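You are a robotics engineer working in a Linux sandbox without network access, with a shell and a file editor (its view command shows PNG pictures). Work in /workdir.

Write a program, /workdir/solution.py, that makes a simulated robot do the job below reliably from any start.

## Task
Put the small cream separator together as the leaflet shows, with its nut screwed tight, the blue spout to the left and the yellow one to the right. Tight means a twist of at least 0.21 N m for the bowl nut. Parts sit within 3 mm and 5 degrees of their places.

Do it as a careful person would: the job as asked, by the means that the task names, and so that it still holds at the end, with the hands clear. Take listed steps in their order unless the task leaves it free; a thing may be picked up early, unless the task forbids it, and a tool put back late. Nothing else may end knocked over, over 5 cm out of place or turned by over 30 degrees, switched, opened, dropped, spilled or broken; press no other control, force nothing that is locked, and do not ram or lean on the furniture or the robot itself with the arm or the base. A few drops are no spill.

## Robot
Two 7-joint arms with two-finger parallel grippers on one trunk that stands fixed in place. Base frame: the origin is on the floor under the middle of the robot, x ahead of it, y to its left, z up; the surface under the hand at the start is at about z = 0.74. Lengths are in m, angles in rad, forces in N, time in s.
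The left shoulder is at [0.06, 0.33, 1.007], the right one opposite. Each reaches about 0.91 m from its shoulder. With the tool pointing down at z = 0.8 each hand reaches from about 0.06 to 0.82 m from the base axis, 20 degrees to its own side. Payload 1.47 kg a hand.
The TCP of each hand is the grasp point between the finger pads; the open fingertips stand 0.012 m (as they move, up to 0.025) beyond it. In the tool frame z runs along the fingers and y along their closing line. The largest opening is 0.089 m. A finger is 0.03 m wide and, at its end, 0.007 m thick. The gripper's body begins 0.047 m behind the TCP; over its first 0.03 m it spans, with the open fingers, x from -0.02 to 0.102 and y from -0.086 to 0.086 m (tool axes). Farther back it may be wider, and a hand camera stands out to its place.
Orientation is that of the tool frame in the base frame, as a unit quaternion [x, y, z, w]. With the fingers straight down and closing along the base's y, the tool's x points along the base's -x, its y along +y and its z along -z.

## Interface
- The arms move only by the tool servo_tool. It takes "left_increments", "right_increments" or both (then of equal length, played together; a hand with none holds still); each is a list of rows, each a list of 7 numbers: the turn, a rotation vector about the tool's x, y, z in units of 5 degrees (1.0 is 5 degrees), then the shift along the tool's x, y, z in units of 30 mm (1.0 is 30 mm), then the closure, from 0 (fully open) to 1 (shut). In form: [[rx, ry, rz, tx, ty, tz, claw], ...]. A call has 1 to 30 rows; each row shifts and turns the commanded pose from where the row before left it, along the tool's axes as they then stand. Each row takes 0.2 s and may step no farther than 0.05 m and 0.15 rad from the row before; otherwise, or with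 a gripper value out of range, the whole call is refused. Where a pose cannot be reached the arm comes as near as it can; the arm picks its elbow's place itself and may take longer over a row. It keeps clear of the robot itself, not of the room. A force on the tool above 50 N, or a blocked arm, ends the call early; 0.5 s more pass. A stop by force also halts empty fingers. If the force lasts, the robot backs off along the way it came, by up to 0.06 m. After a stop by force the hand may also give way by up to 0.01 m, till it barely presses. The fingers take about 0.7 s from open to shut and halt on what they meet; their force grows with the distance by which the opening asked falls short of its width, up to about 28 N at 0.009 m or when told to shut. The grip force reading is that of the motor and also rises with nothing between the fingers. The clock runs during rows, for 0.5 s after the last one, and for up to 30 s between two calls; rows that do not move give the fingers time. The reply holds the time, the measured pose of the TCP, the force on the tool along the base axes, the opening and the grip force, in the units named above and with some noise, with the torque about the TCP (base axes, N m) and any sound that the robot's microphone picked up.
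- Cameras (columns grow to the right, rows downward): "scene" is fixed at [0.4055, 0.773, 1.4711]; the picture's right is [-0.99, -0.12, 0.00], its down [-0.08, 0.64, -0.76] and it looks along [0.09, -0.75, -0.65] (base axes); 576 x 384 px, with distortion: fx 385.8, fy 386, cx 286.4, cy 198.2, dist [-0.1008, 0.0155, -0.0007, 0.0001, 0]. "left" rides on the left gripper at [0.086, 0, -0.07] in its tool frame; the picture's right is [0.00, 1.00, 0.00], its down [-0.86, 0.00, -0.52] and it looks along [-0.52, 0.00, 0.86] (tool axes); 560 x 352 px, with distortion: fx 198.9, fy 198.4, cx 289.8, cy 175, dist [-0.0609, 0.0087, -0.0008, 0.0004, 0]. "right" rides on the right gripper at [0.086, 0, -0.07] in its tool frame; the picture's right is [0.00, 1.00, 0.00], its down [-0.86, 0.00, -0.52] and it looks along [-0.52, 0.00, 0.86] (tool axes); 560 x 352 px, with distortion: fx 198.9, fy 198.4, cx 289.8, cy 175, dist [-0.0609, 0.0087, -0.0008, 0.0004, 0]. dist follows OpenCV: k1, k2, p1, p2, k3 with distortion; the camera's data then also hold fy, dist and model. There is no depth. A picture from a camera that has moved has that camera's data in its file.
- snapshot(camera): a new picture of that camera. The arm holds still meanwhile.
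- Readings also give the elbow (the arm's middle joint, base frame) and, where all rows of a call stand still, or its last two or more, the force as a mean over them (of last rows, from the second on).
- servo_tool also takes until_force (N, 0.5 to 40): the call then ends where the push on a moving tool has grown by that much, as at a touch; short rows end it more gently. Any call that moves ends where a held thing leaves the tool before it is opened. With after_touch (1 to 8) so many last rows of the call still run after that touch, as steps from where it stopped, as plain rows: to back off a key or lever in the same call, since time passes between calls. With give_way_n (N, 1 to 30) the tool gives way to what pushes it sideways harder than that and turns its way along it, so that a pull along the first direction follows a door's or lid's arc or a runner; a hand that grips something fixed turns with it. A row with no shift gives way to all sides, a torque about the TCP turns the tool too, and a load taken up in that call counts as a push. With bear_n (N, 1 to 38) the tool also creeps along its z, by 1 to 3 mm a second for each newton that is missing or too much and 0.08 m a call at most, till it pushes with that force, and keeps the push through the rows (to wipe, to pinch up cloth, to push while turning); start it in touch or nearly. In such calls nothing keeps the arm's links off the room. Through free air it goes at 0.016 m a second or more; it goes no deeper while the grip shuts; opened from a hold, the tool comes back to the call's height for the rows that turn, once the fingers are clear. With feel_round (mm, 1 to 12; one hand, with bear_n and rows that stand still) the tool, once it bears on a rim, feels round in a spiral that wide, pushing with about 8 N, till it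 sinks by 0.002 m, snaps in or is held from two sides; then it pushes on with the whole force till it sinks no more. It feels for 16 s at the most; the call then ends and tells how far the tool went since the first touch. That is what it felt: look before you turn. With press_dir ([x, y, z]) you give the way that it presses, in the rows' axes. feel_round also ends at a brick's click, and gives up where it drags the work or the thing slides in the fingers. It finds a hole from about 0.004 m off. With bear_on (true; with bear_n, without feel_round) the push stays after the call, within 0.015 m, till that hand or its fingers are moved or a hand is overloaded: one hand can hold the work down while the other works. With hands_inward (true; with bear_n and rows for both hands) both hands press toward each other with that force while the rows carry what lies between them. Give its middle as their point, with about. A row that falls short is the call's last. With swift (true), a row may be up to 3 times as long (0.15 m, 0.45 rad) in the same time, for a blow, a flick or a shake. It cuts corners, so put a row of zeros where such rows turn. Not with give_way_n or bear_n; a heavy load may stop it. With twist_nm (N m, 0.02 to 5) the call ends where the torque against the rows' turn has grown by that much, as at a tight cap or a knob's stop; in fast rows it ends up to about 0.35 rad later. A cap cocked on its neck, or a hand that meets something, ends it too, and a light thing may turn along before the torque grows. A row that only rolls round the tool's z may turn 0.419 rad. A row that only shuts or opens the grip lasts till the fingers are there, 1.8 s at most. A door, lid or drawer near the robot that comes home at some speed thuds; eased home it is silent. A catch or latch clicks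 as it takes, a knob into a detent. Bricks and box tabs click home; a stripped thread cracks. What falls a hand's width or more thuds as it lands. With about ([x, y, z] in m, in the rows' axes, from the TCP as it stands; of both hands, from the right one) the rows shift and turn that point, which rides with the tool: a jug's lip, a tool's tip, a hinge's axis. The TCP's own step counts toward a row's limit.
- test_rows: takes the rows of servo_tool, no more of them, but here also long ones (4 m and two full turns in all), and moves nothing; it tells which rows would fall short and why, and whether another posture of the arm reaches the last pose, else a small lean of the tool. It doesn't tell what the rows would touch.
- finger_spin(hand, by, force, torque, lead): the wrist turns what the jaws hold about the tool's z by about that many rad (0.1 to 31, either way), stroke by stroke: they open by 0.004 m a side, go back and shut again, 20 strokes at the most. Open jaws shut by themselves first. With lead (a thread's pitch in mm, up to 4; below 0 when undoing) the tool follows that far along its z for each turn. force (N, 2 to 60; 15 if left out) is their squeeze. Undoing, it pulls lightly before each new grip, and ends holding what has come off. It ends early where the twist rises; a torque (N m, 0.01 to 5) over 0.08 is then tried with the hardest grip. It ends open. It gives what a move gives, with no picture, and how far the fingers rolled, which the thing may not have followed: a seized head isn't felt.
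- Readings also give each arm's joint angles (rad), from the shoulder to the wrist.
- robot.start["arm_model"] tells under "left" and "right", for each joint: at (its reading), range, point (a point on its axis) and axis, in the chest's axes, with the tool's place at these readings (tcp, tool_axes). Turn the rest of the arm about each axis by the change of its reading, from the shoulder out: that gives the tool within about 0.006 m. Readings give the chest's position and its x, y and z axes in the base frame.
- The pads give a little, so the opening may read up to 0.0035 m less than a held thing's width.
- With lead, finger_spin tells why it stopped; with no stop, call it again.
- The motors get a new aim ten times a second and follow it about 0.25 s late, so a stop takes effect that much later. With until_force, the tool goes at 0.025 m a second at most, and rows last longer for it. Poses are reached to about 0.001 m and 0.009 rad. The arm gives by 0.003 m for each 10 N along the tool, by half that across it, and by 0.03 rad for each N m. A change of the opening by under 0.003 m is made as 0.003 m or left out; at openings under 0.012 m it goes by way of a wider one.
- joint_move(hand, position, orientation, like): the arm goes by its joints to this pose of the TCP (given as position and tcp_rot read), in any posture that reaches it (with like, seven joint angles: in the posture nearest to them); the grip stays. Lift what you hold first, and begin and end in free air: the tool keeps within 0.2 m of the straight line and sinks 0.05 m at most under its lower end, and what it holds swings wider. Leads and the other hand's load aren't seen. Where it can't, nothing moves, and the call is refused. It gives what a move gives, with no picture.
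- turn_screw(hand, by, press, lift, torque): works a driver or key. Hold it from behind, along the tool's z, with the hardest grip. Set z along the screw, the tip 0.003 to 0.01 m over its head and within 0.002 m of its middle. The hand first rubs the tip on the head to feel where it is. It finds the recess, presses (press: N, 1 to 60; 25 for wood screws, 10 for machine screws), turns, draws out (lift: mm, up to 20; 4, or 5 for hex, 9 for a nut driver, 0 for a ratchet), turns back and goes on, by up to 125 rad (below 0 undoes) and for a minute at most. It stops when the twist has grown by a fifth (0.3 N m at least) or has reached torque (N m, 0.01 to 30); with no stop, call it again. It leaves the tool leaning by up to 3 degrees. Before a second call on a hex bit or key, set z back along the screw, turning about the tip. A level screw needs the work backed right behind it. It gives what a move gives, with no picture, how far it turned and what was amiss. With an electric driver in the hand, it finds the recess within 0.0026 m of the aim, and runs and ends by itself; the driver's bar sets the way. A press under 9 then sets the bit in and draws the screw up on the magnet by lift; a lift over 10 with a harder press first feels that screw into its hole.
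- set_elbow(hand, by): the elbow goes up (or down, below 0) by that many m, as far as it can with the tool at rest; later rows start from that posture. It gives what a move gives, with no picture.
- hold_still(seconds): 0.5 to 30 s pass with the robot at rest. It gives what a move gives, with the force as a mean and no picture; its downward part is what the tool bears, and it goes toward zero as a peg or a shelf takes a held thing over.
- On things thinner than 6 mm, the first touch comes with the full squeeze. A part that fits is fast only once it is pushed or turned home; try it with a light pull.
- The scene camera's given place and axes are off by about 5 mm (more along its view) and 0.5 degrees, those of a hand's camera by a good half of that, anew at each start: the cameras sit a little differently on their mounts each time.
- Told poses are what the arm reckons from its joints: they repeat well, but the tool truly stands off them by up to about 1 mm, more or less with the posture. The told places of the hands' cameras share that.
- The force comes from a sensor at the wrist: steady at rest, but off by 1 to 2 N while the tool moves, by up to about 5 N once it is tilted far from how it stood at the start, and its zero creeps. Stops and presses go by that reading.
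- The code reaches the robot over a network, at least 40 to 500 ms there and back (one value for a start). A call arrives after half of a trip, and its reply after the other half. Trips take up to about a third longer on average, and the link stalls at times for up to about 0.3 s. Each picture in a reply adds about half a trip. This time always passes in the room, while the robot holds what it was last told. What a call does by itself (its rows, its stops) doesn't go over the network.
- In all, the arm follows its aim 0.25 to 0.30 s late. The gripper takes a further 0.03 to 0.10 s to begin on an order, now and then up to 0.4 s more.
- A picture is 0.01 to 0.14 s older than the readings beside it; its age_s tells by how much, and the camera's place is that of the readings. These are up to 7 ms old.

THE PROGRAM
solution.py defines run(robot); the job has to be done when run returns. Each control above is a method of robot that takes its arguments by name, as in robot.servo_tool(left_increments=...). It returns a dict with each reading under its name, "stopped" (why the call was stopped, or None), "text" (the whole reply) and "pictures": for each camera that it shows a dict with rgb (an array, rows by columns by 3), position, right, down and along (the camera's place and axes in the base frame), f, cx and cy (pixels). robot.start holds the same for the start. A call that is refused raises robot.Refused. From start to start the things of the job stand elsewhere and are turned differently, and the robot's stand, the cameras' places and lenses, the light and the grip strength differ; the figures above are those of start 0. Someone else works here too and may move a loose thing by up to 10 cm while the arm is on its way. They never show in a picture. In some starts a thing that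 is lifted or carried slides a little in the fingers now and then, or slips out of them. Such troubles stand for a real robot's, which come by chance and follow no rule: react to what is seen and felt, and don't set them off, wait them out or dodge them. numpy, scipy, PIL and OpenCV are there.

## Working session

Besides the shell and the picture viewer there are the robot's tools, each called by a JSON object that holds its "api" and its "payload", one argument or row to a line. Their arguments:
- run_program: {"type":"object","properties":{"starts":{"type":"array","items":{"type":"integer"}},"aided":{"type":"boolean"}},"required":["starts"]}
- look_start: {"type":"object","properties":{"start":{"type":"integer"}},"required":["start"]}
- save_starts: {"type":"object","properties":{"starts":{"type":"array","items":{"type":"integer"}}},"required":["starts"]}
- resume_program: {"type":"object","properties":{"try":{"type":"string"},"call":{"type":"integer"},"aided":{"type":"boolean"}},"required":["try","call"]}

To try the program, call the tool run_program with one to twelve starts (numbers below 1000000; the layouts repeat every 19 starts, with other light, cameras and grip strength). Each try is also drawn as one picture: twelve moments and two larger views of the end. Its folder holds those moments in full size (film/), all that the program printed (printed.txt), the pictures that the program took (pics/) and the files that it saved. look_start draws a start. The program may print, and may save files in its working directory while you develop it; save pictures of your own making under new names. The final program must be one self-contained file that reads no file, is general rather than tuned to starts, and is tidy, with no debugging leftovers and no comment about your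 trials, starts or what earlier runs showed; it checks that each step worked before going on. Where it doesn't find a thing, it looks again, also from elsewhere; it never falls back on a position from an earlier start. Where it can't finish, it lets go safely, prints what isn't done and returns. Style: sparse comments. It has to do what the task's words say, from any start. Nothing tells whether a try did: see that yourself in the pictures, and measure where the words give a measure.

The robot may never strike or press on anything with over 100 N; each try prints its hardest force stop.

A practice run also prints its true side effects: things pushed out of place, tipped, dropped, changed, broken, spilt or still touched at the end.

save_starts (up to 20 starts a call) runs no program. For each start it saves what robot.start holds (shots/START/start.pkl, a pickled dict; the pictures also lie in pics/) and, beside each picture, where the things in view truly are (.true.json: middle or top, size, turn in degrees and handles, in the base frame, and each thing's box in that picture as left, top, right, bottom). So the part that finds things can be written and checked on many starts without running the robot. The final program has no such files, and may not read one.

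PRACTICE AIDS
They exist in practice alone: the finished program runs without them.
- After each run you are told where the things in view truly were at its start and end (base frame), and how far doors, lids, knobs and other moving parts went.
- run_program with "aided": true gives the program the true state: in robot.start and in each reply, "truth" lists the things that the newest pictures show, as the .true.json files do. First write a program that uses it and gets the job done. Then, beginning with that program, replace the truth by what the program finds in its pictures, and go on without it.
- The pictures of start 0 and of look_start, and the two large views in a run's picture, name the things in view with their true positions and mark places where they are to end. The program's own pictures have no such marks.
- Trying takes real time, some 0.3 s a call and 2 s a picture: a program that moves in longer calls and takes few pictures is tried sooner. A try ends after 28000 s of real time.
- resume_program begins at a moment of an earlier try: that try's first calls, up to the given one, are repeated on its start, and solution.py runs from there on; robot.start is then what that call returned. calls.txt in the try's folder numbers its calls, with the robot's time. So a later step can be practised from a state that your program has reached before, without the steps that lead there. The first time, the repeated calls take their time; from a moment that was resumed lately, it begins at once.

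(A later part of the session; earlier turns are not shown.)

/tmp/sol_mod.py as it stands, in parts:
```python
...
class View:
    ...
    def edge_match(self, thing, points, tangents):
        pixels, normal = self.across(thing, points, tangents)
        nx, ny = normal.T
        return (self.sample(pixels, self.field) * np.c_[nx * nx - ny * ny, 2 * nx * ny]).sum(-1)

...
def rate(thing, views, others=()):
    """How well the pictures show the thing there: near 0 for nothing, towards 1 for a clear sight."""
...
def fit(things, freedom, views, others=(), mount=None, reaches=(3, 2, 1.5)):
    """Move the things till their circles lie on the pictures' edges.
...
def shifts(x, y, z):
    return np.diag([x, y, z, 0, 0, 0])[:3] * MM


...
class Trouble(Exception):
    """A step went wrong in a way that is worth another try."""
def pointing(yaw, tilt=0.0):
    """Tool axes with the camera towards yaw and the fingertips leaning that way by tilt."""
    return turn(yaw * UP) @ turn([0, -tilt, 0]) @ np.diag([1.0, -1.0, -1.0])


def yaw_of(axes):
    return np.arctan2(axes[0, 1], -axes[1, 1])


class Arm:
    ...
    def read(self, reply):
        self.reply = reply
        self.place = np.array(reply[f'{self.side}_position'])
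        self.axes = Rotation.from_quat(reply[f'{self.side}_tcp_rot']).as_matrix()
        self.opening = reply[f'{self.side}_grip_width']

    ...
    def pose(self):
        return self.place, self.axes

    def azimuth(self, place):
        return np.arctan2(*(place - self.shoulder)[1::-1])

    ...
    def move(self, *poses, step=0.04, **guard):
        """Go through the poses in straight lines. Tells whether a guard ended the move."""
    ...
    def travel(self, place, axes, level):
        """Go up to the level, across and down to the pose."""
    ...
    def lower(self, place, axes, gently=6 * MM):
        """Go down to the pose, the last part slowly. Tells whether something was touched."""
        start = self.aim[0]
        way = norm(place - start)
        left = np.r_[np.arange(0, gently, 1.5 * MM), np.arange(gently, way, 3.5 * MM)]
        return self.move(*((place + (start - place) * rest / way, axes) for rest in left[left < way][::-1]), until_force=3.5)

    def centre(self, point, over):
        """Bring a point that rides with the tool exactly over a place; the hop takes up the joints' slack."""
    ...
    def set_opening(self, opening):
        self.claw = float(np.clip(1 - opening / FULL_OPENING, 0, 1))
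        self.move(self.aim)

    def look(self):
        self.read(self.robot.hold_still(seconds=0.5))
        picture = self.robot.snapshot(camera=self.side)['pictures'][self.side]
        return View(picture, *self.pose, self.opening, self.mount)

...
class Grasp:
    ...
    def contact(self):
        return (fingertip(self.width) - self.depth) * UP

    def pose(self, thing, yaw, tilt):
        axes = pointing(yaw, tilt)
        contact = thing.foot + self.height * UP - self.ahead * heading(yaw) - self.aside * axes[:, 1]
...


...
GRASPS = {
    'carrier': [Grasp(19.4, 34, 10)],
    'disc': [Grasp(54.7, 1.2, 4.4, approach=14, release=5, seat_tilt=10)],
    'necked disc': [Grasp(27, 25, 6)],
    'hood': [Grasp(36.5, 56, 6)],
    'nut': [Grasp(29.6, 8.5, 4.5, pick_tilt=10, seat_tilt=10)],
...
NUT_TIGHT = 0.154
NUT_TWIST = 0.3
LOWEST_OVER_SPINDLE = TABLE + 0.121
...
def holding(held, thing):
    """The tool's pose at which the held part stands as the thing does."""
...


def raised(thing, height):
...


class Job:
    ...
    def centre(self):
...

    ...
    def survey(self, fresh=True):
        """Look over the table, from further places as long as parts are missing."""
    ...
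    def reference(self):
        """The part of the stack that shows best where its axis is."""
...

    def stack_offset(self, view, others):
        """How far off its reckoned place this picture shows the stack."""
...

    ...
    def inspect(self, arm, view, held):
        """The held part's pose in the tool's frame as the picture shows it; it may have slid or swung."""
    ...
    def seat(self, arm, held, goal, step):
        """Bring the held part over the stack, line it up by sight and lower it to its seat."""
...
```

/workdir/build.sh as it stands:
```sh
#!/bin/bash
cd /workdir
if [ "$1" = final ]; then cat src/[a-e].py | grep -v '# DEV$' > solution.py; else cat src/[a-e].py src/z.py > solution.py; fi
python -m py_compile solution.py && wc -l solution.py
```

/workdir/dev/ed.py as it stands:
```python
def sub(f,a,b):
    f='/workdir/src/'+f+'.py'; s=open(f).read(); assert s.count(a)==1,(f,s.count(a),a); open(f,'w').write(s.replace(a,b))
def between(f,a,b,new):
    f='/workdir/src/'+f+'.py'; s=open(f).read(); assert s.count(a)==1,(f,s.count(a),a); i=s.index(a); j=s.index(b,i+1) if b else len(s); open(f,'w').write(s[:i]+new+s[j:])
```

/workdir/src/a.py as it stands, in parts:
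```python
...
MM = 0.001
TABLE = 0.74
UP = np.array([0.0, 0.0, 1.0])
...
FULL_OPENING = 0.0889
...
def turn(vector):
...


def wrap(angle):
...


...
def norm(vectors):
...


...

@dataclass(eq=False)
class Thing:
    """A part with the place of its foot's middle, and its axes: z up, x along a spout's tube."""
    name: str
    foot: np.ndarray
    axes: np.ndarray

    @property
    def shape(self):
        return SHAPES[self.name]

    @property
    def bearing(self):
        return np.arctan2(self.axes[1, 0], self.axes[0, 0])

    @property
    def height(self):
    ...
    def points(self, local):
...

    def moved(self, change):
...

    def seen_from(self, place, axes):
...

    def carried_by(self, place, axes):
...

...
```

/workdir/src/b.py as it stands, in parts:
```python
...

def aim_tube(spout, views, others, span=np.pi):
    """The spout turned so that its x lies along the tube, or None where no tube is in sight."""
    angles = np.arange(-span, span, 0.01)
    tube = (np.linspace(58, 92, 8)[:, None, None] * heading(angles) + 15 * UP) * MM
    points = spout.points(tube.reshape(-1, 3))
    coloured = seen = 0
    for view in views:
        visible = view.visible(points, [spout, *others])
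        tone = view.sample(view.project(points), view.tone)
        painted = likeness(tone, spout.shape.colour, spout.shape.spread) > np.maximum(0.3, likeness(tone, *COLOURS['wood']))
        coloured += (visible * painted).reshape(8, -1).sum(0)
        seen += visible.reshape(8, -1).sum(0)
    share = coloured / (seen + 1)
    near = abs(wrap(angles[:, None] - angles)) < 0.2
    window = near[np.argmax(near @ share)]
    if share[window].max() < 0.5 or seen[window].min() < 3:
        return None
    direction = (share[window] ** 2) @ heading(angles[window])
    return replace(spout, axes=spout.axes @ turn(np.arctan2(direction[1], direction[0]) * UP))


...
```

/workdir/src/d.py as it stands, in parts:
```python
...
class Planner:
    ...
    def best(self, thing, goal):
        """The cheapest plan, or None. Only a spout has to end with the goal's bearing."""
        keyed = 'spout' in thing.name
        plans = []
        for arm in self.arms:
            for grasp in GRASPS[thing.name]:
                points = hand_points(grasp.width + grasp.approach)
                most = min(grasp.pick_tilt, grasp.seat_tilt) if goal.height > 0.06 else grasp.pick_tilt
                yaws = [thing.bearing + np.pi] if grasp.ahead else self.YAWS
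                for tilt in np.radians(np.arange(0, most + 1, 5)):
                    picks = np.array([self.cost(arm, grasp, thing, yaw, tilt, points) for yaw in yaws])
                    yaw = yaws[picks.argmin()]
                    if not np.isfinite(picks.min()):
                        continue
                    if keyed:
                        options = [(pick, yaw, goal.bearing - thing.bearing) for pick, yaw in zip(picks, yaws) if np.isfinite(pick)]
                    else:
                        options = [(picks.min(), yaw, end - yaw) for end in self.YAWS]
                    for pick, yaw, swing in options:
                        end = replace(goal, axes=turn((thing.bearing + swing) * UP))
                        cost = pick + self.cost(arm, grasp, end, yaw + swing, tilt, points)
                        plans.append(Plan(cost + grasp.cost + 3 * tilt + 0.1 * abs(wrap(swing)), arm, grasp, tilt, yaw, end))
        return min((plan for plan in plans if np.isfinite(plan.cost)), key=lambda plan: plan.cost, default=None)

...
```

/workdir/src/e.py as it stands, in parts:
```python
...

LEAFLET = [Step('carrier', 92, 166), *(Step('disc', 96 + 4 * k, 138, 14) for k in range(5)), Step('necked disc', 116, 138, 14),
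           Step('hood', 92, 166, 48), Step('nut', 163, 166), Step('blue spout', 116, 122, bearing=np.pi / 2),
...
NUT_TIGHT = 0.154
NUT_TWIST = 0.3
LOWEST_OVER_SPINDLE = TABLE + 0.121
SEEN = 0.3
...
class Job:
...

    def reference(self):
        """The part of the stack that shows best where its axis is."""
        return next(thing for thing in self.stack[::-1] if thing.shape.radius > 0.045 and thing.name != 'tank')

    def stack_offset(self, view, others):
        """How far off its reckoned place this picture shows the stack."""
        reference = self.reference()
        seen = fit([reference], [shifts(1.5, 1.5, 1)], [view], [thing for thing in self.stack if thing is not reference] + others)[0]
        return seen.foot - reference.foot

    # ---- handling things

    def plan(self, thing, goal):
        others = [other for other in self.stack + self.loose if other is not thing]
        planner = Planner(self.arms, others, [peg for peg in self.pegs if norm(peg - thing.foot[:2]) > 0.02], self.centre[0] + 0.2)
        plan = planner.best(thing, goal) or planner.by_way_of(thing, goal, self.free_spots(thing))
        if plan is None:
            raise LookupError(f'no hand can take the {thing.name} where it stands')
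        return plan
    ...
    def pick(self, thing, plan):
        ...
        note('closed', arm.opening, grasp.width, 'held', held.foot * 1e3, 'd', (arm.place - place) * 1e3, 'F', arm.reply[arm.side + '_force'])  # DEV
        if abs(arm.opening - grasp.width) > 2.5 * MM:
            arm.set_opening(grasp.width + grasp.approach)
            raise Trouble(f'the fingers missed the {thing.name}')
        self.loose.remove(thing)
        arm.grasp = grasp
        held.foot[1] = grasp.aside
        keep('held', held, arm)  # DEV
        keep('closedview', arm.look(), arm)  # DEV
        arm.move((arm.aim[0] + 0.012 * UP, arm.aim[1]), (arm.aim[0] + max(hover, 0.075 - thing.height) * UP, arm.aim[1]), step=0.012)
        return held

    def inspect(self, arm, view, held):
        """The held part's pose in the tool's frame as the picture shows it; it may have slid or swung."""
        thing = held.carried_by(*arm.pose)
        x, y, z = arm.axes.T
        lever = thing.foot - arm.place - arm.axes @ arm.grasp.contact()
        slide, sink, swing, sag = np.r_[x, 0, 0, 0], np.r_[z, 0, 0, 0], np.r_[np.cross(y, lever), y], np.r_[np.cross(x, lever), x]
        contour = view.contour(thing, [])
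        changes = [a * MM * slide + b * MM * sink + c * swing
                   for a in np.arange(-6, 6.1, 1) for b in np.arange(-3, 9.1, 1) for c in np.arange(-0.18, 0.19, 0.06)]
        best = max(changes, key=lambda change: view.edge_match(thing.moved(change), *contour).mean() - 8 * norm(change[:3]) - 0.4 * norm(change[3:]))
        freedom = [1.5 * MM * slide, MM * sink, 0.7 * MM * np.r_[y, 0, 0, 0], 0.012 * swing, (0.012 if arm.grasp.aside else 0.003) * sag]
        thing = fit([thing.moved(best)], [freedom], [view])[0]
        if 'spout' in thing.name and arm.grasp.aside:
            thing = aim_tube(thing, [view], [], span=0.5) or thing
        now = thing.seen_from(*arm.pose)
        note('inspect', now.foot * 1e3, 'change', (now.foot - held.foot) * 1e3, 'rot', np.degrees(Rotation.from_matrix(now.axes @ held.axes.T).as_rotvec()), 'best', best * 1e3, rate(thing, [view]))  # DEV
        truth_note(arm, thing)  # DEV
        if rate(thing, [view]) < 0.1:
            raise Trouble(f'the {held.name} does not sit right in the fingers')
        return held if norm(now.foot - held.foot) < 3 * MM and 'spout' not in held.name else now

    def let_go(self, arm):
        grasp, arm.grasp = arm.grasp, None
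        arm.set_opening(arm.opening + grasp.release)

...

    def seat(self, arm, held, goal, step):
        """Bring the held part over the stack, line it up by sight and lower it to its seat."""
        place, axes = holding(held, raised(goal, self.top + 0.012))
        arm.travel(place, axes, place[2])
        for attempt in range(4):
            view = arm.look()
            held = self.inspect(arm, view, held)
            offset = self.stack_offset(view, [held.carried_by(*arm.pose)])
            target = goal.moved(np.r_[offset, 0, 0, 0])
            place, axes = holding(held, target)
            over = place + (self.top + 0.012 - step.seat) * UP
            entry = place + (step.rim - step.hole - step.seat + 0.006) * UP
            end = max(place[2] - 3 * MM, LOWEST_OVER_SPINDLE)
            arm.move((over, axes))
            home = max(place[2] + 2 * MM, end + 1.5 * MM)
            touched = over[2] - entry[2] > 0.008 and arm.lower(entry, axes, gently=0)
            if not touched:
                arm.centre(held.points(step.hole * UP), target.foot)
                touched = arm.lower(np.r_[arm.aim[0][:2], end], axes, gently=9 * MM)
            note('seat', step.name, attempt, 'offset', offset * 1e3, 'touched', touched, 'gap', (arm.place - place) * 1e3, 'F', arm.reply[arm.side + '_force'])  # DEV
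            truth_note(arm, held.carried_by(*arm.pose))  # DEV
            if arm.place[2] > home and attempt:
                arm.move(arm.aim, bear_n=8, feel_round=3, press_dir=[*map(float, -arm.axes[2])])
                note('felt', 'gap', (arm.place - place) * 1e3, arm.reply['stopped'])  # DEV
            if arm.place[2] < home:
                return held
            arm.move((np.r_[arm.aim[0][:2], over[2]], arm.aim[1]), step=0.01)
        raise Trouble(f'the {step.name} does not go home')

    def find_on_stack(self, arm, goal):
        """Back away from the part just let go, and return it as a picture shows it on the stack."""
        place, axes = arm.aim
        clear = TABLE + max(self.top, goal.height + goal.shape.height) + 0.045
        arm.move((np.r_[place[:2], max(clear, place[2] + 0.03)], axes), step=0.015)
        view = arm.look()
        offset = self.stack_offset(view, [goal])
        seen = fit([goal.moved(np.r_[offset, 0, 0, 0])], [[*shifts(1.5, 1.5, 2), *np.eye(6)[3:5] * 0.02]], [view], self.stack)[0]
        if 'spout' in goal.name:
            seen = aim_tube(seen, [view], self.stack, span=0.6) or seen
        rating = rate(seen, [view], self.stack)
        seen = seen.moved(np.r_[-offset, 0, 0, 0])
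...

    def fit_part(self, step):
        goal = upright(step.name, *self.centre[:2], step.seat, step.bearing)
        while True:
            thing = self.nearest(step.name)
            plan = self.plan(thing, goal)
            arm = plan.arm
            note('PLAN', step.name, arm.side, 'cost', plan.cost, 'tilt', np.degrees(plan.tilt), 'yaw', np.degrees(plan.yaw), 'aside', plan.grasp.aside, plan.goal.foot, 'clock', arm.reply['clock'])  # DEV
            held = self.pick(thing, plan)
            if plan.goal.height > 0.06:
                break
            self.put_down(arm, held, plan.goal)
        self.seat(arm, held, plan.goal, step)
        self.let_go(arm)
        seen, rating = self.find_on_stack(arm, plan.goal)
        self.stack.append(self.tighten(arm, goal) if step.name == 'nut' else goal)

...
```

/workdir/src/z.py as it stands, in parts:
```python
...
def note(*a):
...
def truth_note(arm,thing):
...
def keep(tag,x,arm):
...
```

```bash
cd /workdir && python - <<'E'
import sys; sys.path.insert(0,'dev')
from ed import *
sub('b','''def aim_tube(''','''def track(thing, changes, freedom, view, others=()):
    """The thing's pose in the picture and its rating, by fitting from the few changes that suit it best."""
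    def penalty(change):
        return 5 * norm(change[:3]) + 0.3 * norm(change[3:])

    contour = view.contour(thing, others)
    scores = [view.edge_match(thing.moved(change), *contour).sum() / (len(contour[0]) + 1) - penalty(change) for change in changes]
    found = [(fit([thing.moved(changes[k])], [freedom], [view], others)[0], changes[k]) for k in np.argsort(scores)[-4:]]
    best = max(found, key=lambda pair: rate(pair[0], [view], others) - 0.7 * penalty(pair[1]))[0]
    return best, rate(best, [view], others)


def aim_tube(''')
between('e','@dataclass\nclass Step','LEAFLET','''@dataclass
class Step:
    """Heights in mm: of the part's seat, of the rim it has to get past, of its opening over its own foot,
    and from which it is let go because the fingers have no room further down."""
    name: str
    seat: float
    rim: float
    hole: float = 0
    drop: float = 0
    bearing: float = 0

    def __post_init__(self):
        self.seat, self.rim, self.hole, self.drop = (length * MM for length in (self.seat, self.rim, self.hole, self.drop))


''')
sub('e',"Step('disc', 96 + 4 * k, 138, 14)","Step('disc', 96 + 4 * k, 138, 14, 3.5)")
sub('e',"NUT_TWIST = 0.3\n","NUT_TWIST = 0.32\nNUT_PITCH = 1.5\n")
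between('e','    def reference(self):','    # ---- handling things','''    def stack_offset(self, view, others):
        """How far off its reckoned place this picture shows the separator, if enough of that is in sight."""
        separator, others = self.stack[0], self.stack[1:] + others
        if len(view.contour(separator, others)[0]) < 70:
            return np.zeros(3)
        return fit([separator], [shifts(1.5, 1.5, 0)], [view], others)[0].foot - separator.foot

''')
between('e','    def inspect(self','    def let_go','''    def inspect(self, arm, view, held):
        """The held part's pose in the tool's frame as the picture shows it; it may have slid or swung."""
        thing = held.carried_by(*arm.pose)
        x, y, z = arm.axes.T
        lever = thing.foot - arm.place - arm.axes @ arm.grasp.contact()
        slide, sink, swing, sag = np.r_[x, 0, 0, 0], np.r_[z, 0, 0, 0], np.r_[np.cross(y, lever), y], np.r_[np.cross(x, lever), x]
        changes = [a * MM * slide + b * MM * sink + c * swing
                   for a in np.arange(-6, 6.1, 1) for b in np.arange(-3, 12.1, 1) for c in np.arange(-0.24, 0.25, 0.06)]
        loose = 0.03 if arm.grasp.aside or held.name == 'disc' else 0.003
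        freedom = [1.5 * MM * slide, 1.5 * MM * sink, 0.7 * MM * np.r_[y, 0, 0, 0], 0.012 * swing, loose * sag]
        thing, rating = track(thing, changes, freedom, view)
        if 'spout' in thing.name and arm.grasp.aside:
            thing = aim_tube(thing, [view], [], span=0.5) or thing
        now = thing.seen_from(*arm.pose)
        note('inspect', now.foot * 1e3, 'change', (now.foot - held.foot) * 1e3, 'rot', np.degrees(Rotation.from_matrix(now.axes @ held.axes.T).as_rotvec()), rating)  # DEV
        truth_note(arm, thing)  # DEV
        if rating < 0.08:
            raise Trouble(f'the {held.name} does not sit right in the fingers')
        return now

''')
between('e','    def seat(self','    def fit_part','''    def seat(self, arm, held, goal, step):
        """Bring the held part over the stack, line it up by sight and lower it to its seat."""
        support = next(thing for thing in self.stack[::-1] if thing.shape.radius > 0.045)
        goal = replace(goal, foot=np.r_[(goal.foot + support.foot)[:2] / 2, goal.foot[2]])
        place, axes = holding(held, raised(goal, self.top + 0.02))
        arm.travel(place, axes, place[2])
        for attempt in range(4):
            view = arm.look()
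            held = self.inspect(arm, view, held)
            offset = self.stack_offset(view, [held.carried_by(*arm.pose)])
            target = goal.moved(np.r_[offset, 0, 0, 0])
            place, axes = holding(held, target)
            over = place + (self.top + 0.012 - step.seat) * UP
            entry = place + (step.rim - step.hole - step.seat + 0.006) * UP
            end = max(place[2] + (step.drop or -3 * MM), LOWEST_OVER_SPINDLE)
            home = max(place[2] + 2 * MM, end + 2 * MM)
            arm.move((over, axes))
            touched = over[2] - entry[2] > 0.008 and arm.lower(entry, axes, gently=0)
            if not touched:
                arm.centre(held.points(step.hole * UP), target.foot)
                touched = arm.lower(np.r_[arm.aim[0][:2], end], axes, gently=9 * MM)
            note('seat', step.name, attempt, 'offset', offset * 1e3, 'touched', touched, 'gap', (arm.place - place) * 1e3, 'F', arm.reply[arm.side + '_force'])  # DEV
            truth_note(arm, held.carried_by(*arm.pose))  # DEV
            if arm.place[2] > home and attempt and step.name in ('carrier', 'hood', 'nut'):
                arm.move(arm.aim, bear_n=8, feel_round=2.5, press_dir=[*map(float, -arm.axes[2])])
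                note('felt', 'gap', (arm.place - place) * 1e3, arm.reply['stopped'])  # DEV
            if arm.place[2] < home:
                return
            arm.move((np.r_[arm.aim[0][:2], over[2]], arm.aim[1]), step=0.01)
        raise Trouble(f'the {step.name} does not go home')

    def find_on_stack(self, arm, goal):
        """Back away from the part just let go, and return it as a picture shows it on the stack."""
        place, axes = arm.aim
        clear = TABLE + max(self.top, goal.height + goal.shape.height) + 0.045
        arm.move((np.r_[place[:2], max(clear, place[2] + 0.03)], axes), step=0.015)
        view = arm.look()
        offset = np.r_[self.stack_offset(view, [goal]), 0, 0, 0]
        changes = [np.array([x, y, z, 0, 0, 0]) * MM for x in range(-4, 5) for y in range(-4, 5) for z in range(0, 11, 2)]
        seen, rating = track(goal.moved(offset), changes, [*shifts(1.5, 1.5, 1), *np.eye(6)[3:5] * 0.008], view, self.stack)
        if 'spout' in goal.name:
            seen = aim_tube(seen, [view], self.stack, span=0.6) or seen
        seen = seen.moved(-offset)
        note('after', goal.name, (seen.foot - goal.foot) * 1e3, 'lean', np.degrees(seen.lean), 'turn', np.degrees(wrap(seen.bearing - goal.bearing)), rating)  # DEV
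        truth_note(arm, seen)  # DEV
        return seen, rating

    def tighten(self, arm, nut):
        """Run the nut down its thread till the twist is reached."""
        grasp = GRASPS['nut'][0]
        for _ in range(3):
            place, axes = grasp.pose(nut, arm.azimuth(nut.foot), 0)
            arm.claw = 1 - (grasp.width + 0.012) / FULL_OPENING
            arm.travel(place + 0.03 * UP, axes, place[2] + 0.03)
            target = self.centre + self.stack_offset(arm.look(), [nut])
            arm.lower(np.r_[target[:2], place[2]], axes)
            arm.centre(grasp.contact(), target)
            arm.set_opening(0)
            if nut.height > NUT_TIGHT + 0.006:
                arm.move((arm.aim[0], turn(-1.0 * UP) @ arm.aim[1]), bear_n=5)
            for _ in range(5):
                arm.read(self.robot.finger_spin(hand=arm.side, by=14, force=20, torque=NUT_TWIST, lead=NUT_PITCH))
                arm.aim, arm.claw, stopped = arm.pose, 1 - arm.opening / FULL_OPENING, arm.reply['stopped']
                nut = raised(nut, max(NUT_TIGHT, nut.height - arm.reply['fingers rolled'] / (2 * np.pi) * NUT_PITCH * MM))
                place = grasp.pose(nut, 0, 0)[0]
                note('spin', stopped, arm.reply.get('fingers rolled'), arm.reply.get('strokes'), nut.height * 1e3, (arm.place - place) * 1e3)  # DEV
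                if stopped:
                    break
                arm.move((np.r_[target[:2], place[2]], pointing(yaw_of(arm.axes))))
                arm.centre(grasp.contact(), target)
            nut = raised(nut, self.find_on_stack(arm, nut)[0].height)
            if 'torque asked for' in (stopped or '') and nut.height < NUT_TIGHT + 0.002:
                return raised(nut, NUT_TIGHT)
        raise Trouble('the nut does not tighten')

''')
sub('e',"self.tighten(arm, goal) if step.name == 'nut' else goal)","self.tighten(arm, goal) if step.name == 'nut' else replace(goal, foot=np.r_[seen.foot[:2], goal.foot[2]]))")
sub('e','''        keep('closedview', arm.look(), arm)  # DEV
''','')
sub('e','''                    for arm in self.arms:
                        if arm.grasp:
                            arm.grasp = None
                            arm.look()  # DEV
                            arm.set_opening(0.06)
                    self.survey()
''','''                    for arm in self.arms:
                        if arm.grasp:
                            arm.grasp = None
                            arm.look()  # DEV
                            arm.set_opening(0.06)
                    self.survey()
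                    note('STOCK', len(self.loose), 'of', len(self.todo), [(t['name'], t['centre'], t['tilt']) for t in TRUTH[0] if t.get('tilt')])  # DEV
''')
E
./build.sh
```

```text
1135 solution.py
```

{"api": "run_program", "payload": {
  "starts": [4,5,6,7,8,9,10,11,12,13,14,15],
  "aided": true
}}

```text
start 4: the program ran to its end; ended at 775 s after 355 calls; force stops 0; side effects: none; picture: runs/017_start4/film.png
truly, at the start (base frame, m): disc carrier middle [0.706, 0.096, 0.763], turned -13.0 degrees; cone disc middle [0.548, 0.351, 0.776], turned -75.0 degrees; cone disc middle [0.57, 0.269, 0.776], turned -75.0 degrees; cone disc middle [0.591, 0.187, 0.776], turned -75.0 degrees; cone disc middle [0.63, 0.373, 0.776], turned -75.0 degrees; cone disc middle [0.652, 0.291, 0.776], turned -75.0 degrees; necked disc middle [0.673, 0.208, 0.783], turned -75.0 degrees; bowl hood middle [0.438, 0.256, 0.771], turned -159.0 degrees; milk spout middle [0.657, -0.163, 0.754], turned 32.0 degrees; cream spout middle [0.494, -0.153, 0.754], turned 88.0 degrees; float chamber middle [0.375, -0.273, 0.763], turned -93.0 degrees; milk float middle [0.384, 0.02, 0.753], turned 166.0 degrees; milk tank middle [0.53, -0.34, 0.772], turned -9.0 degrees; bowl nut middle [0.353, 0.086, 0.746], turned 3.0 degrees; small separator crank middle [0.615, 0.0, 0.771], turned to 0.0 degrees (shut 0.0, open 360.0)
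truly, at the end (base frame, m): bowl hood middle [0.53, -0.001, 0.863], turned -169.0 degrees; milk spout middle [0.53, 0.025, 0.87], turned 90.0 degrees; cream spout middle [0.53, -0.026, 0.892], turned -90.0 degrees; float chamber middle [0.53, 0.0, 0.923], turned -83.0 degrees; milk float middle [0.531, 0.001, 0.931], turned 166.0 degrees; milk tank middle [0.53, -0.001, 0.968], turned 12.0 degrees; bowl nut middle [0.53, 0.0, 0.9], turned -14.0 degrees
truly, parts that move: small separator crank turns from 0 (shut) to 360 (open) degrees: 0 at the start, 0 to 0 on the way, 0 at the end
troubles []

start 5: the program ran to its end; ended at 853 s after 391 calls; force stops 0; side effects: none; picture: runs/017_start5/film.png
truly, at the start (base frame, m): disc carrier middle [0.441, 0.278, 0.763], turned 132.0 degrees; cone disc middle [0.538, 0.346, 0.776], turned -88.0 degrees; cone disc middle [0.54, 0.261, 0.776], turned -88.0 degrees; cone disc middle [0.543, 0.176, 0.776], turned -88.0 degrees; cone disc middle [0.623, 0.349, 0.776], turned -88.0 degrees; cone disc middle [0.625, 0.264, 0.776], turned -88.0 degrees; necked disc middle [0.628, 0.179, 0.783], turned -88.0 degrees; bowl hood middle [0.732, 0.264, 0.771], turned -50.0 degrees; milk spout middle [0.651, -0.146, 0.754], turned -109.0 degrees; cream spout middle [0.457, -0.04, 0.754], turned 116.0 degrees; float chamber middle [0.438, -0.275, 0.763], turned 113.0 degrees; milk float middle [0.709, 0.122, 0.753], turned 30.0 degrees; milk tank middle [0.651, -0.33, 0.772], turned -77.0 degrees; bowl nut middle [0.603, 0.447, 0.746], turned 79.0 degrees; drying board middle [0.583, 0.262, 0.764], turned -88.0 degrees
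truly, at the end (base frame, m): milk spout middle [0.582, 0.075, 0.87], turned 89.0 degrees; cream spout middle [0.58, 0.023, 0.892], turned -90.0 degrees; float chamber middle [0.581, 0.049, 0.923], turned 122.0 degrees; milk float middle [0.581, 0.049, 0.931], turned 20.0 degrees; milk tank middle [0.581, 0.05, 0.968], turned -87.0 degrees
truly, parts that move: small separator crank turns from 0 (shut) to 360 (open) degrees: 0 at the start, 0 to 0 on the way, 0 at the end
troubles ['191 TROUBLE the hood has been moved (None None)', '276 TROUBLE the part slipped out of the fingers (None stopped in row 2 (right hand): the h']

start 6: the program ran to its end; ended at 994 s after 419 calls; force stops 0; side effects: none; picture: runs/017_start6/film.png
truly, at the start (base frame, m): disc carrier middle [0.529, 0.32, 0.763], turned -171.0 degrees; cone disc middle [0.642, 0.478, 0.776], turned -98.0 degrees; cone disc middle [0.629, 0.394, 0.776], turned -98.0 degrees; cone disc middle [0.617, 0.309, 0.776], turned -98.0 degrees; cone disc middle [0.726, 0.465, 0.776], turned -98.0 degrees; cone disc middle [0.713, 0.381, 0.776], turned -98.0 degrees; necked disc middle [0.701, 0.297, 0.783], turned -98.0 degrees; bowl hood middle [0.459, 0.454, 0.771], turned -155.0 degrees; milk spout middle [0.719, -0.113, 0.754], turned -58.0 degrees; cream spout middle [0.532, -0.042, 0.754], turned -155.0 degrees; float chamber middle [0.481, -0.198, 0.763], turned 92.0 degrees; milk float middle [0.725, 0.031, 0.753], turned 11.0 degrees; milk tank middle [0.71, -0.3, 0.772], turned -167.0 degrees; bowl nut middle [0.49, 0.211, 0.746], turned -37.0 degrees
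truly, at the end (base frame, m): milk spout middle [0.631, 0.126, 0.87], turned 90.0 degrees; cream spout middle [0.63, 0.074, 0.892], turned -90.0 degrees; float chamber middle [0.629, 0.1, 0.923], turned 102.0 degrees; milk float middle [0.725, 0.031, 0.753], turned 11.0 degrees; milk tank middle [0.71, -0.3, 0.772], turned -167.0 degrees
truly, parts that move: small separator crank turns from 0 (shut) to 360 (open) degrees: 0 at the start, 0 to 0 on the way, 0 at the end
Not done: the float could not be put on.
troubles ['314 TROUBLE the fingers met something over the float (stopped in row 3 (left hand): the fo', '336 TROUBLE the fingers met something over the float (stopped in row 3 (left hand): the fo', '358 TROUBLE the fingers met something over the float (stopped in row 3 (left hand): the fo', '380 TROUBLE the fingers met something over the float (stopped in row 4 (left hand): the fo', '402 TROUBLE the fingers met something over the float (stopped in row 4 (left hand): the fo']

start 7: the program ran to its end; ended at 742 s after 340 calls; force stops 0; side effects: none; picture: runs/017_start7/film.png
truly, at the start (base frame, m): disc carrier middle [0.333, 0.206, 0.763], turned -173.0 degrees; cone disc middle [0.47, 0.312, 0.776], turned -87.0 degrees; cone disc middle [0.474, 0.227, 0.776], turned -87.0 degrees; cone disc middle [0.477, 0.142, 0.776], turned -87.0 degrees; cone disc middle [0.555, 0.316, 0.776], turned -87.0 degrees; cone disc middle [0.558, 0.231, 0.776], turned -87.0 degrees; necked disc middle [0.562, 0.146, 0.783], turned -87.0 degrees; bowl hood middle [0.302, 0.033, 0.771], turned 51.0 degrees; milk spout middle [0.567, -0.096, 0.754], turned -120.0 degrees; cream spout middle [0.327, -0.159, 0.754], turned 80.0 degrees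; float chamber middle [0.396, -0.362, 0.763], turned 14.0 degrees; milk float middle [0.331, 0.352, 0.753], turned -142.0 degrees; milk tank middle [0.652, -0.301, 0.772], turned 171.0 degrees; bowl nut middle [0.392, 0.122, 0.746], turned -32.0 degrees; small separator crank middle [0.515, 0.0, 0.771], turned to 0.0 degrees (shut 0.0, open 360.0)
truly, at the end (base frame, m): milk spout middle [0.431, 0.026, 0.87], turned 90.0 degrees; cream spout middle [0.43, -0.026, 0.892], turned -89.0 degrees; float chamber middle [0.431, 0.0, 0.923], turned 44.0 degrees; milk float middle [0.431, 0.0, 0.931], turned -162.0 degrees; milk tank middle [0.431, -0.001, 0.968], turned 171.0 degrees; drying board middle [0.516, 0.229, 0.764], turned -87.0 degrees
truly, parts that move: small separator crank turns from 0 (shut) to 360 (open) degrees: 0 at the start, 0 to 0 on the way, 0 at the end
troubles []

start 8: the program ran to its end; ended at 919 s after 404 calls; force stops 0; side effects: none; picture: runs/017_start8/film.png
truly, at the start (base frame, m): disc carrier middle [0.671, 0.123, 0.763], turned 152.0 degrees; cone disc middle [0.61, 0.391, 0.776], turned -90.0 degrees; cone disc middle [0.61, 0.306, 0.776], turned -90.0 degrees; cone disc middle [0.609, 0.221, 0.776], turned -90.0 degrees; cone disc middle [0.695, 0.391, 0.776], turned -90.0 degrees; cone disc middle [0.695, 0.306, 0.776], turned -90.0 degrees; necked disc middle [0.694, 0.221, 0.783], turned -90.0 degrees; bowl hood middle [0.386, 0.364, 0.771], turned -138.0 degrees; milk spout middle [0.648, -0.091, 0.754], turned 172.0 degrees; cream spout middle [0.412, -0.121, 0.754], turned -109.0 degrees; float chamber middle [0.447, -0.384, 0.763], turned 41.0 degrees; milk float middle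 [0.413, 0.062, 0.753], turned 62.0 degrees; milk tank middle [0.709, -0.328, 0.772], turned -163.0 degrees; bowl nut middle [0.392, 0.177, 0.746], turned -149.0 degrees
truly, at the end (base frame, m): bowl hood middle [0.53, 0.049, 0.863], turned -158.0 degrees; milk spout middle [0.531, 0.076, 0.87], turned 90.0 degrees; cream spout middle [0.529, 0.024, 0.892], turned -90.0 degrees; float chamber middle [0.53, 0.05, 0.923], turned 70.0 degrees; milk float middle [0.53, 0.05, 0.931], turned -28.0 degrees; milk tank middle [0.53, 0.049, 0.968], turned -124.0 degrees; bowl nut middle [0.53, 0.05, 0.9], turned -165.0 degrees
truly, parts that move: small separator crank turns from 0 (shut) to 360 (open) degrees: 0 at the start, 0 to 0 on the way, 0 at the end
troubles ['191 TROUBLE the hood has been moved (None None)', '211 TROUBLE the hood has been moved (None None)', '231 TROUBLE the hood has been moved (None None)']

start 9: the program ran to its end; ended at 947 s after 397 calls; force stops 0; side effects: none; picture: runs/017_start9/film.png
truly, at the start (base frame, m): disc carrier middle [0.404, 0.183, 0.763], turned -18.0 degrees; cone disc middle [0.583, 0.339, 0.776], turned -114.0 degrees; cone disc middle [0.548, 0.261, 0.776], turned -114.0 degrees; cone disc middle [0.513, 0.184, 0.776], turned -114.0 degrees; cone disc middle [0.66, 0.304, 0.776], turned -114.0 degrees; cone disc middle [0.625, 0.226, 0.776], turned -114.0 degrees; necked disc middle [0.59, 0.149, 0.783], turned -114.0 degrees; bowl hood middle [0.405, 0.291, 0.771], turned -119.0 degrees; milk spout middle [0.707, -0.138, 0.754], turned 129.0 degrees; cream spout middle [0.495, -0.209, 0.754], turned 36.0 degrees; float chamber middle [0.483, -0.43, 0.763], turned -39.0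 degrees; milk float middle [0.465, 0.057, 0.753], turned -26.0 degrees; milk tank middle [0.72, -0.377, 0.772], turned -155.0 degrees; bowl nut middle [0.445, 0.449, 0.746], turned 97.0 degrees
truly, at the end (base frame, m): bowl hood middle [0.581, 0.0, 0.863], turned -118.0 degrees; milk spout middle [0.58, 0.027, 0.87], turned 90.0 degrees; cream spout middle [0.58, -0.026, 0.892], turned -90.0 degrees; float chamber middle [0.581, 0.0, 0.923], turned -19.0 degrees; milk float middle [0.581, 0.001, 0.931], turned -26.0 degrees; milk tank middle [0.581, 0.0, 0.968], turned -135.0 degrees; bowl nut middle [0.58, 0.0, 0.9], turned 51.0 degrees
truly, parts that move: small separator crank turns from 0 (shut) to 360 (open) degrees: 0 at the start, 0 to 0 on the way, 0 at the end
troubles ['47 TROUBLE the carrier has been moved (None None)', '67 TROUBLE the carrier has been moved (None None)', '91 TROUBLE the fingers missed the carrier (None None)']

start 10: the program ran to its end; ended at 924 s after 398 calls; force stops 0; side effects: none; picture: runs/017_start10/film.png
truly, at the start (base frame, m): disc carrier middle [0.396, 0.065, 0.763], turned 30.0 degrees; cone disc middle [0.607, 0.38, 0.776], turned -114.0 degrees; cone disc middle [0.572, 0.303, 0.776], turned -114.0 degrees; cone disc middle [0.537, 0.225, 0.776], turned -114.0 degrees; cone disc middle [0.685, 0.345, 0.776], turned -114.0 degrees; cone disc middle [0.65, 0.268, 0.776], turned -114.0 degrees; necked disc middle [0.615, 0.19, 0.783], turned -114.0 degrees; bowl hood middle [0.376, 0.456, 0.771], turned -91.0 degrees; milk spout middle [0.646, -0.059, 0.754], turned -66.0 degrees; cream spout middle [0.467, -0.082, 0.754], turned 180.0 degrees; float chamber middle [0.456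, -0.255, 0.763], turned 64.0 degrees; milk float middle [0.346, -0.027, 0.753], turned -64.0 degrees; milk tank middle [0.715, -0.263, 0.772], turned 83.0 degrees; bowl nut middle [0.367, 0.317, 0.746], turned 4.0 degrees; small separator crank middle [0.615, 0.05, 0.771], turned to 0.0 degrees (shut 0.0, open 360.0)
truly, at the end (base frame, m): bowl hood middle [0.53, 0.049, 0.863], turned -119.0 degrees; milk spout middle [0.529, 0.076, 0.87], turned 90.0 degrees; cream spout middle [0.578, -0.088, 0.754], turned -10.0 degrees; float chamber middle [0.456, -0.255, 0.763], turned 64.0 degrees; milk float middle [0.346, -0.027, 0.753], turned -64.0 degrees; milk tank middle [0.715, -0.263, 0.772], turned 83.0 degrees; bowl nut middle [0.53, 0.05, 0.9], turned -21.0 degrees
truly, parts that move: small separator crank turns from 0 (shut) to 360 (open) degrees: 0 at the start, 0 to 0 on the way, 0 at the end
Not done: the yellow spout could not be put on.
troubles ['50 TROUBLE the part slipped out of the fingers (None stopped in row 4 (right hand): the he', '299 TROUBLE the part slipped out of the fingers (None stopped in row 4 (right hand): the h', '321 TROUBLE the yellow spout has been moved (None None)', '341 TROUBLE the yellow spout has been moved (None None)', '361 TROUBLE the yellow spout has been moved (None None)', '381 TROUBLE the yellow spout has been moved (None None)']

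start 11: the program ran to its end; ended at 850 s after 351 calls; force stops 0; side effects: none; picture: runs/017_start11/film.png
truly, at the start (base frame, m): disc carrier middle [0.548, -0.096, 0.763], turned 121.0 degrees; cone disc middle [0.675, 0.427, 0.776], turned -108.0 degrees; cone disc middle [0.649, 0.346, 0.776], turned -108.0 degrees; cone disc middle [0.622, 0.266, 0.776], turned -108.0 degrees; cone disc middle [0.756, 0.401, 0.776], turned -108.0 degrees; cone disc middle [0.729, 0.32, 0.776], turned -108.0 degrees; necked disc middle [0.703, 0.239, 0.783], turned -108.0 degrees; bowl hood middle [0.51, 0.141, 0.771], turned 152.0 degrees; milk spout middle [0.713, -0.106, 0.754], turned -8.0 degrees; cream spout middle [0.49, 0.013, 0.754], turned 3.0 degrees; float chamber middle [0.62, -0.269, 0.763], turned 87.0 degrees; milk float middle [0.496, 0.234, 0.753], turned 92.0 degrees; milk tank middle [0.795, -0.338, 0.772], turned 63.0 degrees; bowl nut middle [0.508, 0.382, 0.746], turned 98.0 degrees
truly, at the end (base frame, m): milk spout middle [0.631, 0.076, 0.87], turned 90.0 degrees; cream spout middle [0.631, 0.024, 0.892], turned -88.0 degrees; float chamber middle [0.63, 0.05, 0.923], turned 106.0 degrees; milk float middle [0.631, 0.049, 0.931], turned 91.0 degrees; milk tank middle [0.63, 0.051, 0.968], turned 105.0 degrees
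truly, parts that move: small separator crank turns from 0 (shut) to 360 (open) degrees: 0 at the start, 0 to 0 on the way, 0 at the end
troubles []

start 12: the program ran to its end; ended at 801 s after 342 calls; force stops 0; side effects: none; picture: runs/017_start12/film.png
truly, at the start (base frame, m): disc carrier middle [0.47, 0.22, 0.763], turned 2.0 degrees; cone disc middle [0.562, 0.427, 0.776], turned -74.0 degrees; cone disc middle [0.586, 0.345, 0.776], turned -74.0 degrees; cone disc middle [0.61, 0.264, 0.776], turned -74.0 degrees; cone disc middle [0.644, 0.451, 0.776], turned -74.0 degrees; cone disc middle [0.668, 0.369, 0.776], turned -74.0 degrees; necked disc middle [0.691, 0.287, 0.783], turned -74.0 degrees; bowl hood middle [0.429, 0.416, 0.771], turned -70.0 degrees; milk spout middle [0.683, -0.034, 0.754], turned 80.0 degrees; cream spout middle [0.526, -0.097, 0.754], turned -87.0 degrees; float chamber middle [0.434, -0.286, 0.763], turned -3.0 degrees; milk float middle [0.392, 0.054, 0.753], turned 165.0 degrees; milk tank middle [0.565, -0.281, 0.772], turned 90.0 degrees; bowl nut middle [0.435, 0.572, 0.746], turned -19.0 degrees
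truly, at the end (base frame, m): milk spout middle [0.53, 0.126, 0.87], turned 89.0 degrees; cream spout middle [0.53, 0.074, 0.892], turned -90.0 degrees; float chamber middle [0.53, 0.101, 0.923], turned 28.0 degrees; milk float middle [0.53, 0.101, 0.931], turned 166.0 degrees; milk tank middle [0.53, 0.101, 0.968], turned 60.0 degrees
truly, parts that move: small separator crank turns from 0 (shut) to 360 (open) degrees: 0 at the start, 0 to 0 on the way, 0 at the end
troubles []

start 13: the program ran to its end; ended at 973 s after 393 calls; force stops 0; side effects: none; picture: runs/017_start13/film.png
truly, at the start (base frame, m): disc carrier middle [0.701, 0.212, 0.763], turned 84.0 degrees; cone disc middle [0.652, 0.507, 0.776], turned -103.0 degrees; cone disc middle [0.633, 0.424, 0.776], turned -103.0 degrees; cone disc middle [0.614, 0.342, 0.776], turned -103.0 degrees; cone disc middle [0.735, 0.488, 0.776], turned -103.0 degrees; cone disc middle [0.716, 0.405, 0.776], turned -103.0 degrees; necked disc middle [0.696, 0.322, 0.783], turned -103.0 degrees; bowl hood middle [0.435, 0.463, 0.771], turned 84.0 degrees; milk spout middle [0.726, 0.084, 0.754], turned 88.0 degrees; cream spout middle [0.561, -0.007, 0.754], turned -172.0 degrees; float chamber middle [0.536, -0.23, 0.763], turned -7.0 degrees; milk float middle [0.435, 0.097, 0.753], turned -98.0 degrees; milk tank middle [0.728, -0.196, 0.772], turned -67.0 degrees; bowl nut middle [0.51, 0.248, 0.746], turned -70.0 degrees
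truly, at the end (base frame, m): milk spout middle [0.581, 0.176, 0.87], turned 91.0 degrees; cream spout middle [0.58, 0.124, 0.892], turned -90.0 degrees; float chamber middle [0.579, 0.15, 0.923], turned 33.0 degrees; milk float middle [0.58, 0.15, 0.931], turned -97.0 degrees; milk tank middle [0.579, 0.151, 0.968], turned -67.0 degrees
truly, parts that move: small separator crank turns from 0 (shut) to 360 (open) degrees: 0 at the start, 0 to 0 on the way, 0 at the end
troubles ['210 TROUBLE the part slipped out of the fingers (stopped in row 3 (left hand): the held th', '313 TROUBLE the part slipped out of the fingers (None stopped in row 8 (right hand): the h']

start 14: the program ran to its end; ended at 646 s after 286 calls; force stops 0; side effects: none; picture: runs/017_start14/film.png
truly, at the start (base frame, m): disc carrier middle [0.366, 0.419, 0.763], turned -81.0 degrees; cone disc middle [0.467, 0.397, 0.776], turned -66.0 degrees; cone disc middle [0.502, 0.32, 0.776], turned -66.0 degrees; cone disc middle [0.537, 0.242, 0.776], turned -66.0 degrees; cone disc middle [0.544, 0.432, 0.776], turned -66.0 degrees; cone disc middle [0.579, 0.355, 0.776], turned -66.0 degrees; necked disc middle [0.614, 0.277, 0.783], turned -66.0 degrees; bowl hood middle [0.6, 0.556, 0.771], turned -119.0 degrees; milk spout middle [0.495, -0.054, 0.754], turned 79.0 degrees; cream spout middle [0.328, -0.094, 0.754], turned -70.0 degrees; float chamber middle [0.386, -0.302, 0.763], turned -79.0 degrees; milk float middle [0.376, 0.165, 0.753], turned -169.0 degrees; milk tank middle [0.644, -0.246, 0.772], turned -63.0 degrees; bowl nut middle [0.292, 0.166, 0.746], turned 8.0 degrees; small separator crank middle [0.565, 0.1, 0.771], turned to 0.0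 degrees (shut 0.0, open 360.0); drying board middle [0.54, 0.337, 0.764], turned -66.0 degrees
truly, at the end (base frame, m): disc carrier middle [0.48, 0.1, 0.855], turned -112.0 degrees; cone disc middle [0.48, 0.1, 0.856], turned -89.0 degrees; cone disc middle [0.48, 0.1, 0.86], turned -88.0 degrees; necked disc middle [0.614, 0.277, 0.783], turned -66.0 degrees; bowl hood middle [0.6, 0.556, 0.771], turned -119.0 degrees; milk spout middle [0.495, -0.054, 0.754], turned 79.0 degrees; cream spout middle [0.328, -0.094, 0.754], turned -70.0 degrees; float chamber middle [0.386, -0.302, 0.763], turned -79.0 degrees; milk float middle [0.376, 0.165, 0.753], turned -169.0 degrees; milk tank middle [0.644, -0.246, 0.772], turned -63.0 degrees; bowl nut middle [0.292, 0.166, 0.746], turned 8.0 degrees; drying board middle [0.54, 0.337, 0.764], turned -66.0 degrees
truly, parts that move: small separator crank turns from 0 (shut) to 360 (open) degrees: 0 at the start, 0 to 0 on the way, 0 at the end
Not done: the disc is nowhere to be seen.
troubles ['134 TROUBLE the disc does not go home (None None)', '238 TROUBLE the disc does not go home (None None)']

start 15: the program ran to its end; ended at 902 s after 402 calls; force stops 0; side effects: none; picture: runs/017_start15/film.png
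truly, at the start (base frame, m): disc carrier middle [0.513, 0.075, 0.763], turned -18.0 degrees; cone disc middle [0.687, 0.301, 0.776], turned -78.0 degrees; cone disc middle [0.705, 0.218, 0.776], turned -78.0 degrees; cone disc middle [0.723, 0.134, 0.776], turned -78.0 degrees; cone disc middle [0.77, 0.319, 0.776], turned -78.0 degrees; cone disc middle [0.788, 0.236, 0.776], turned -78.0 degrees; necked disc middle [0.806, 0.152, 0.783], turned -78.0 degrees; bowl hood middle [0.779, 0.027, 0.771], turned -108.0 degrees; milk spout middle [0.746, -0.215, 0.754], turned 22.0 degrees; cream spout middle [0.504, -0.253, 0.754], turned -175.0 degrees; float chamber middle [0.533, -0.425, 0.763], turned 144.0 degrees; milk float middle [0.516, -0.01, 0.753], turned -36.0 degrees; milk tank middle [0.712, -0.521, 0.772], turned 147.0 degrees; bowl nut middle [0.607, 0.123, 0.746], turned 160.0 degrees
truly, at the end (base frame, m): milk spout middle [0.629, -0.024, 0.87], turned 91.0 degrees; cream spout middle [0.63, -0.075, 0.892], turned -90.0 degrees; float chamber middle [0.631, -0.05, 0.923], turned 156.0 degrees; milk float middle [0.632, -0.048, 0.931], turned -118.0 degrees; milk tank middle [0.632, -0.05, 0.968], turned 135.0 degrees
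truly, parts that move: small separator crank turns from 0 (shut) to 360 (open) degrees: 0 at the start, 0 to 0 on the way, 0 at the end
troubles ['298 TROUBLE the part slipped out of the fingers (None stopped in row 3 (right hand): the h', '362 TROUBLE the part slipped out of the fingers (None stopped in row 8 (right hand): the h']
```

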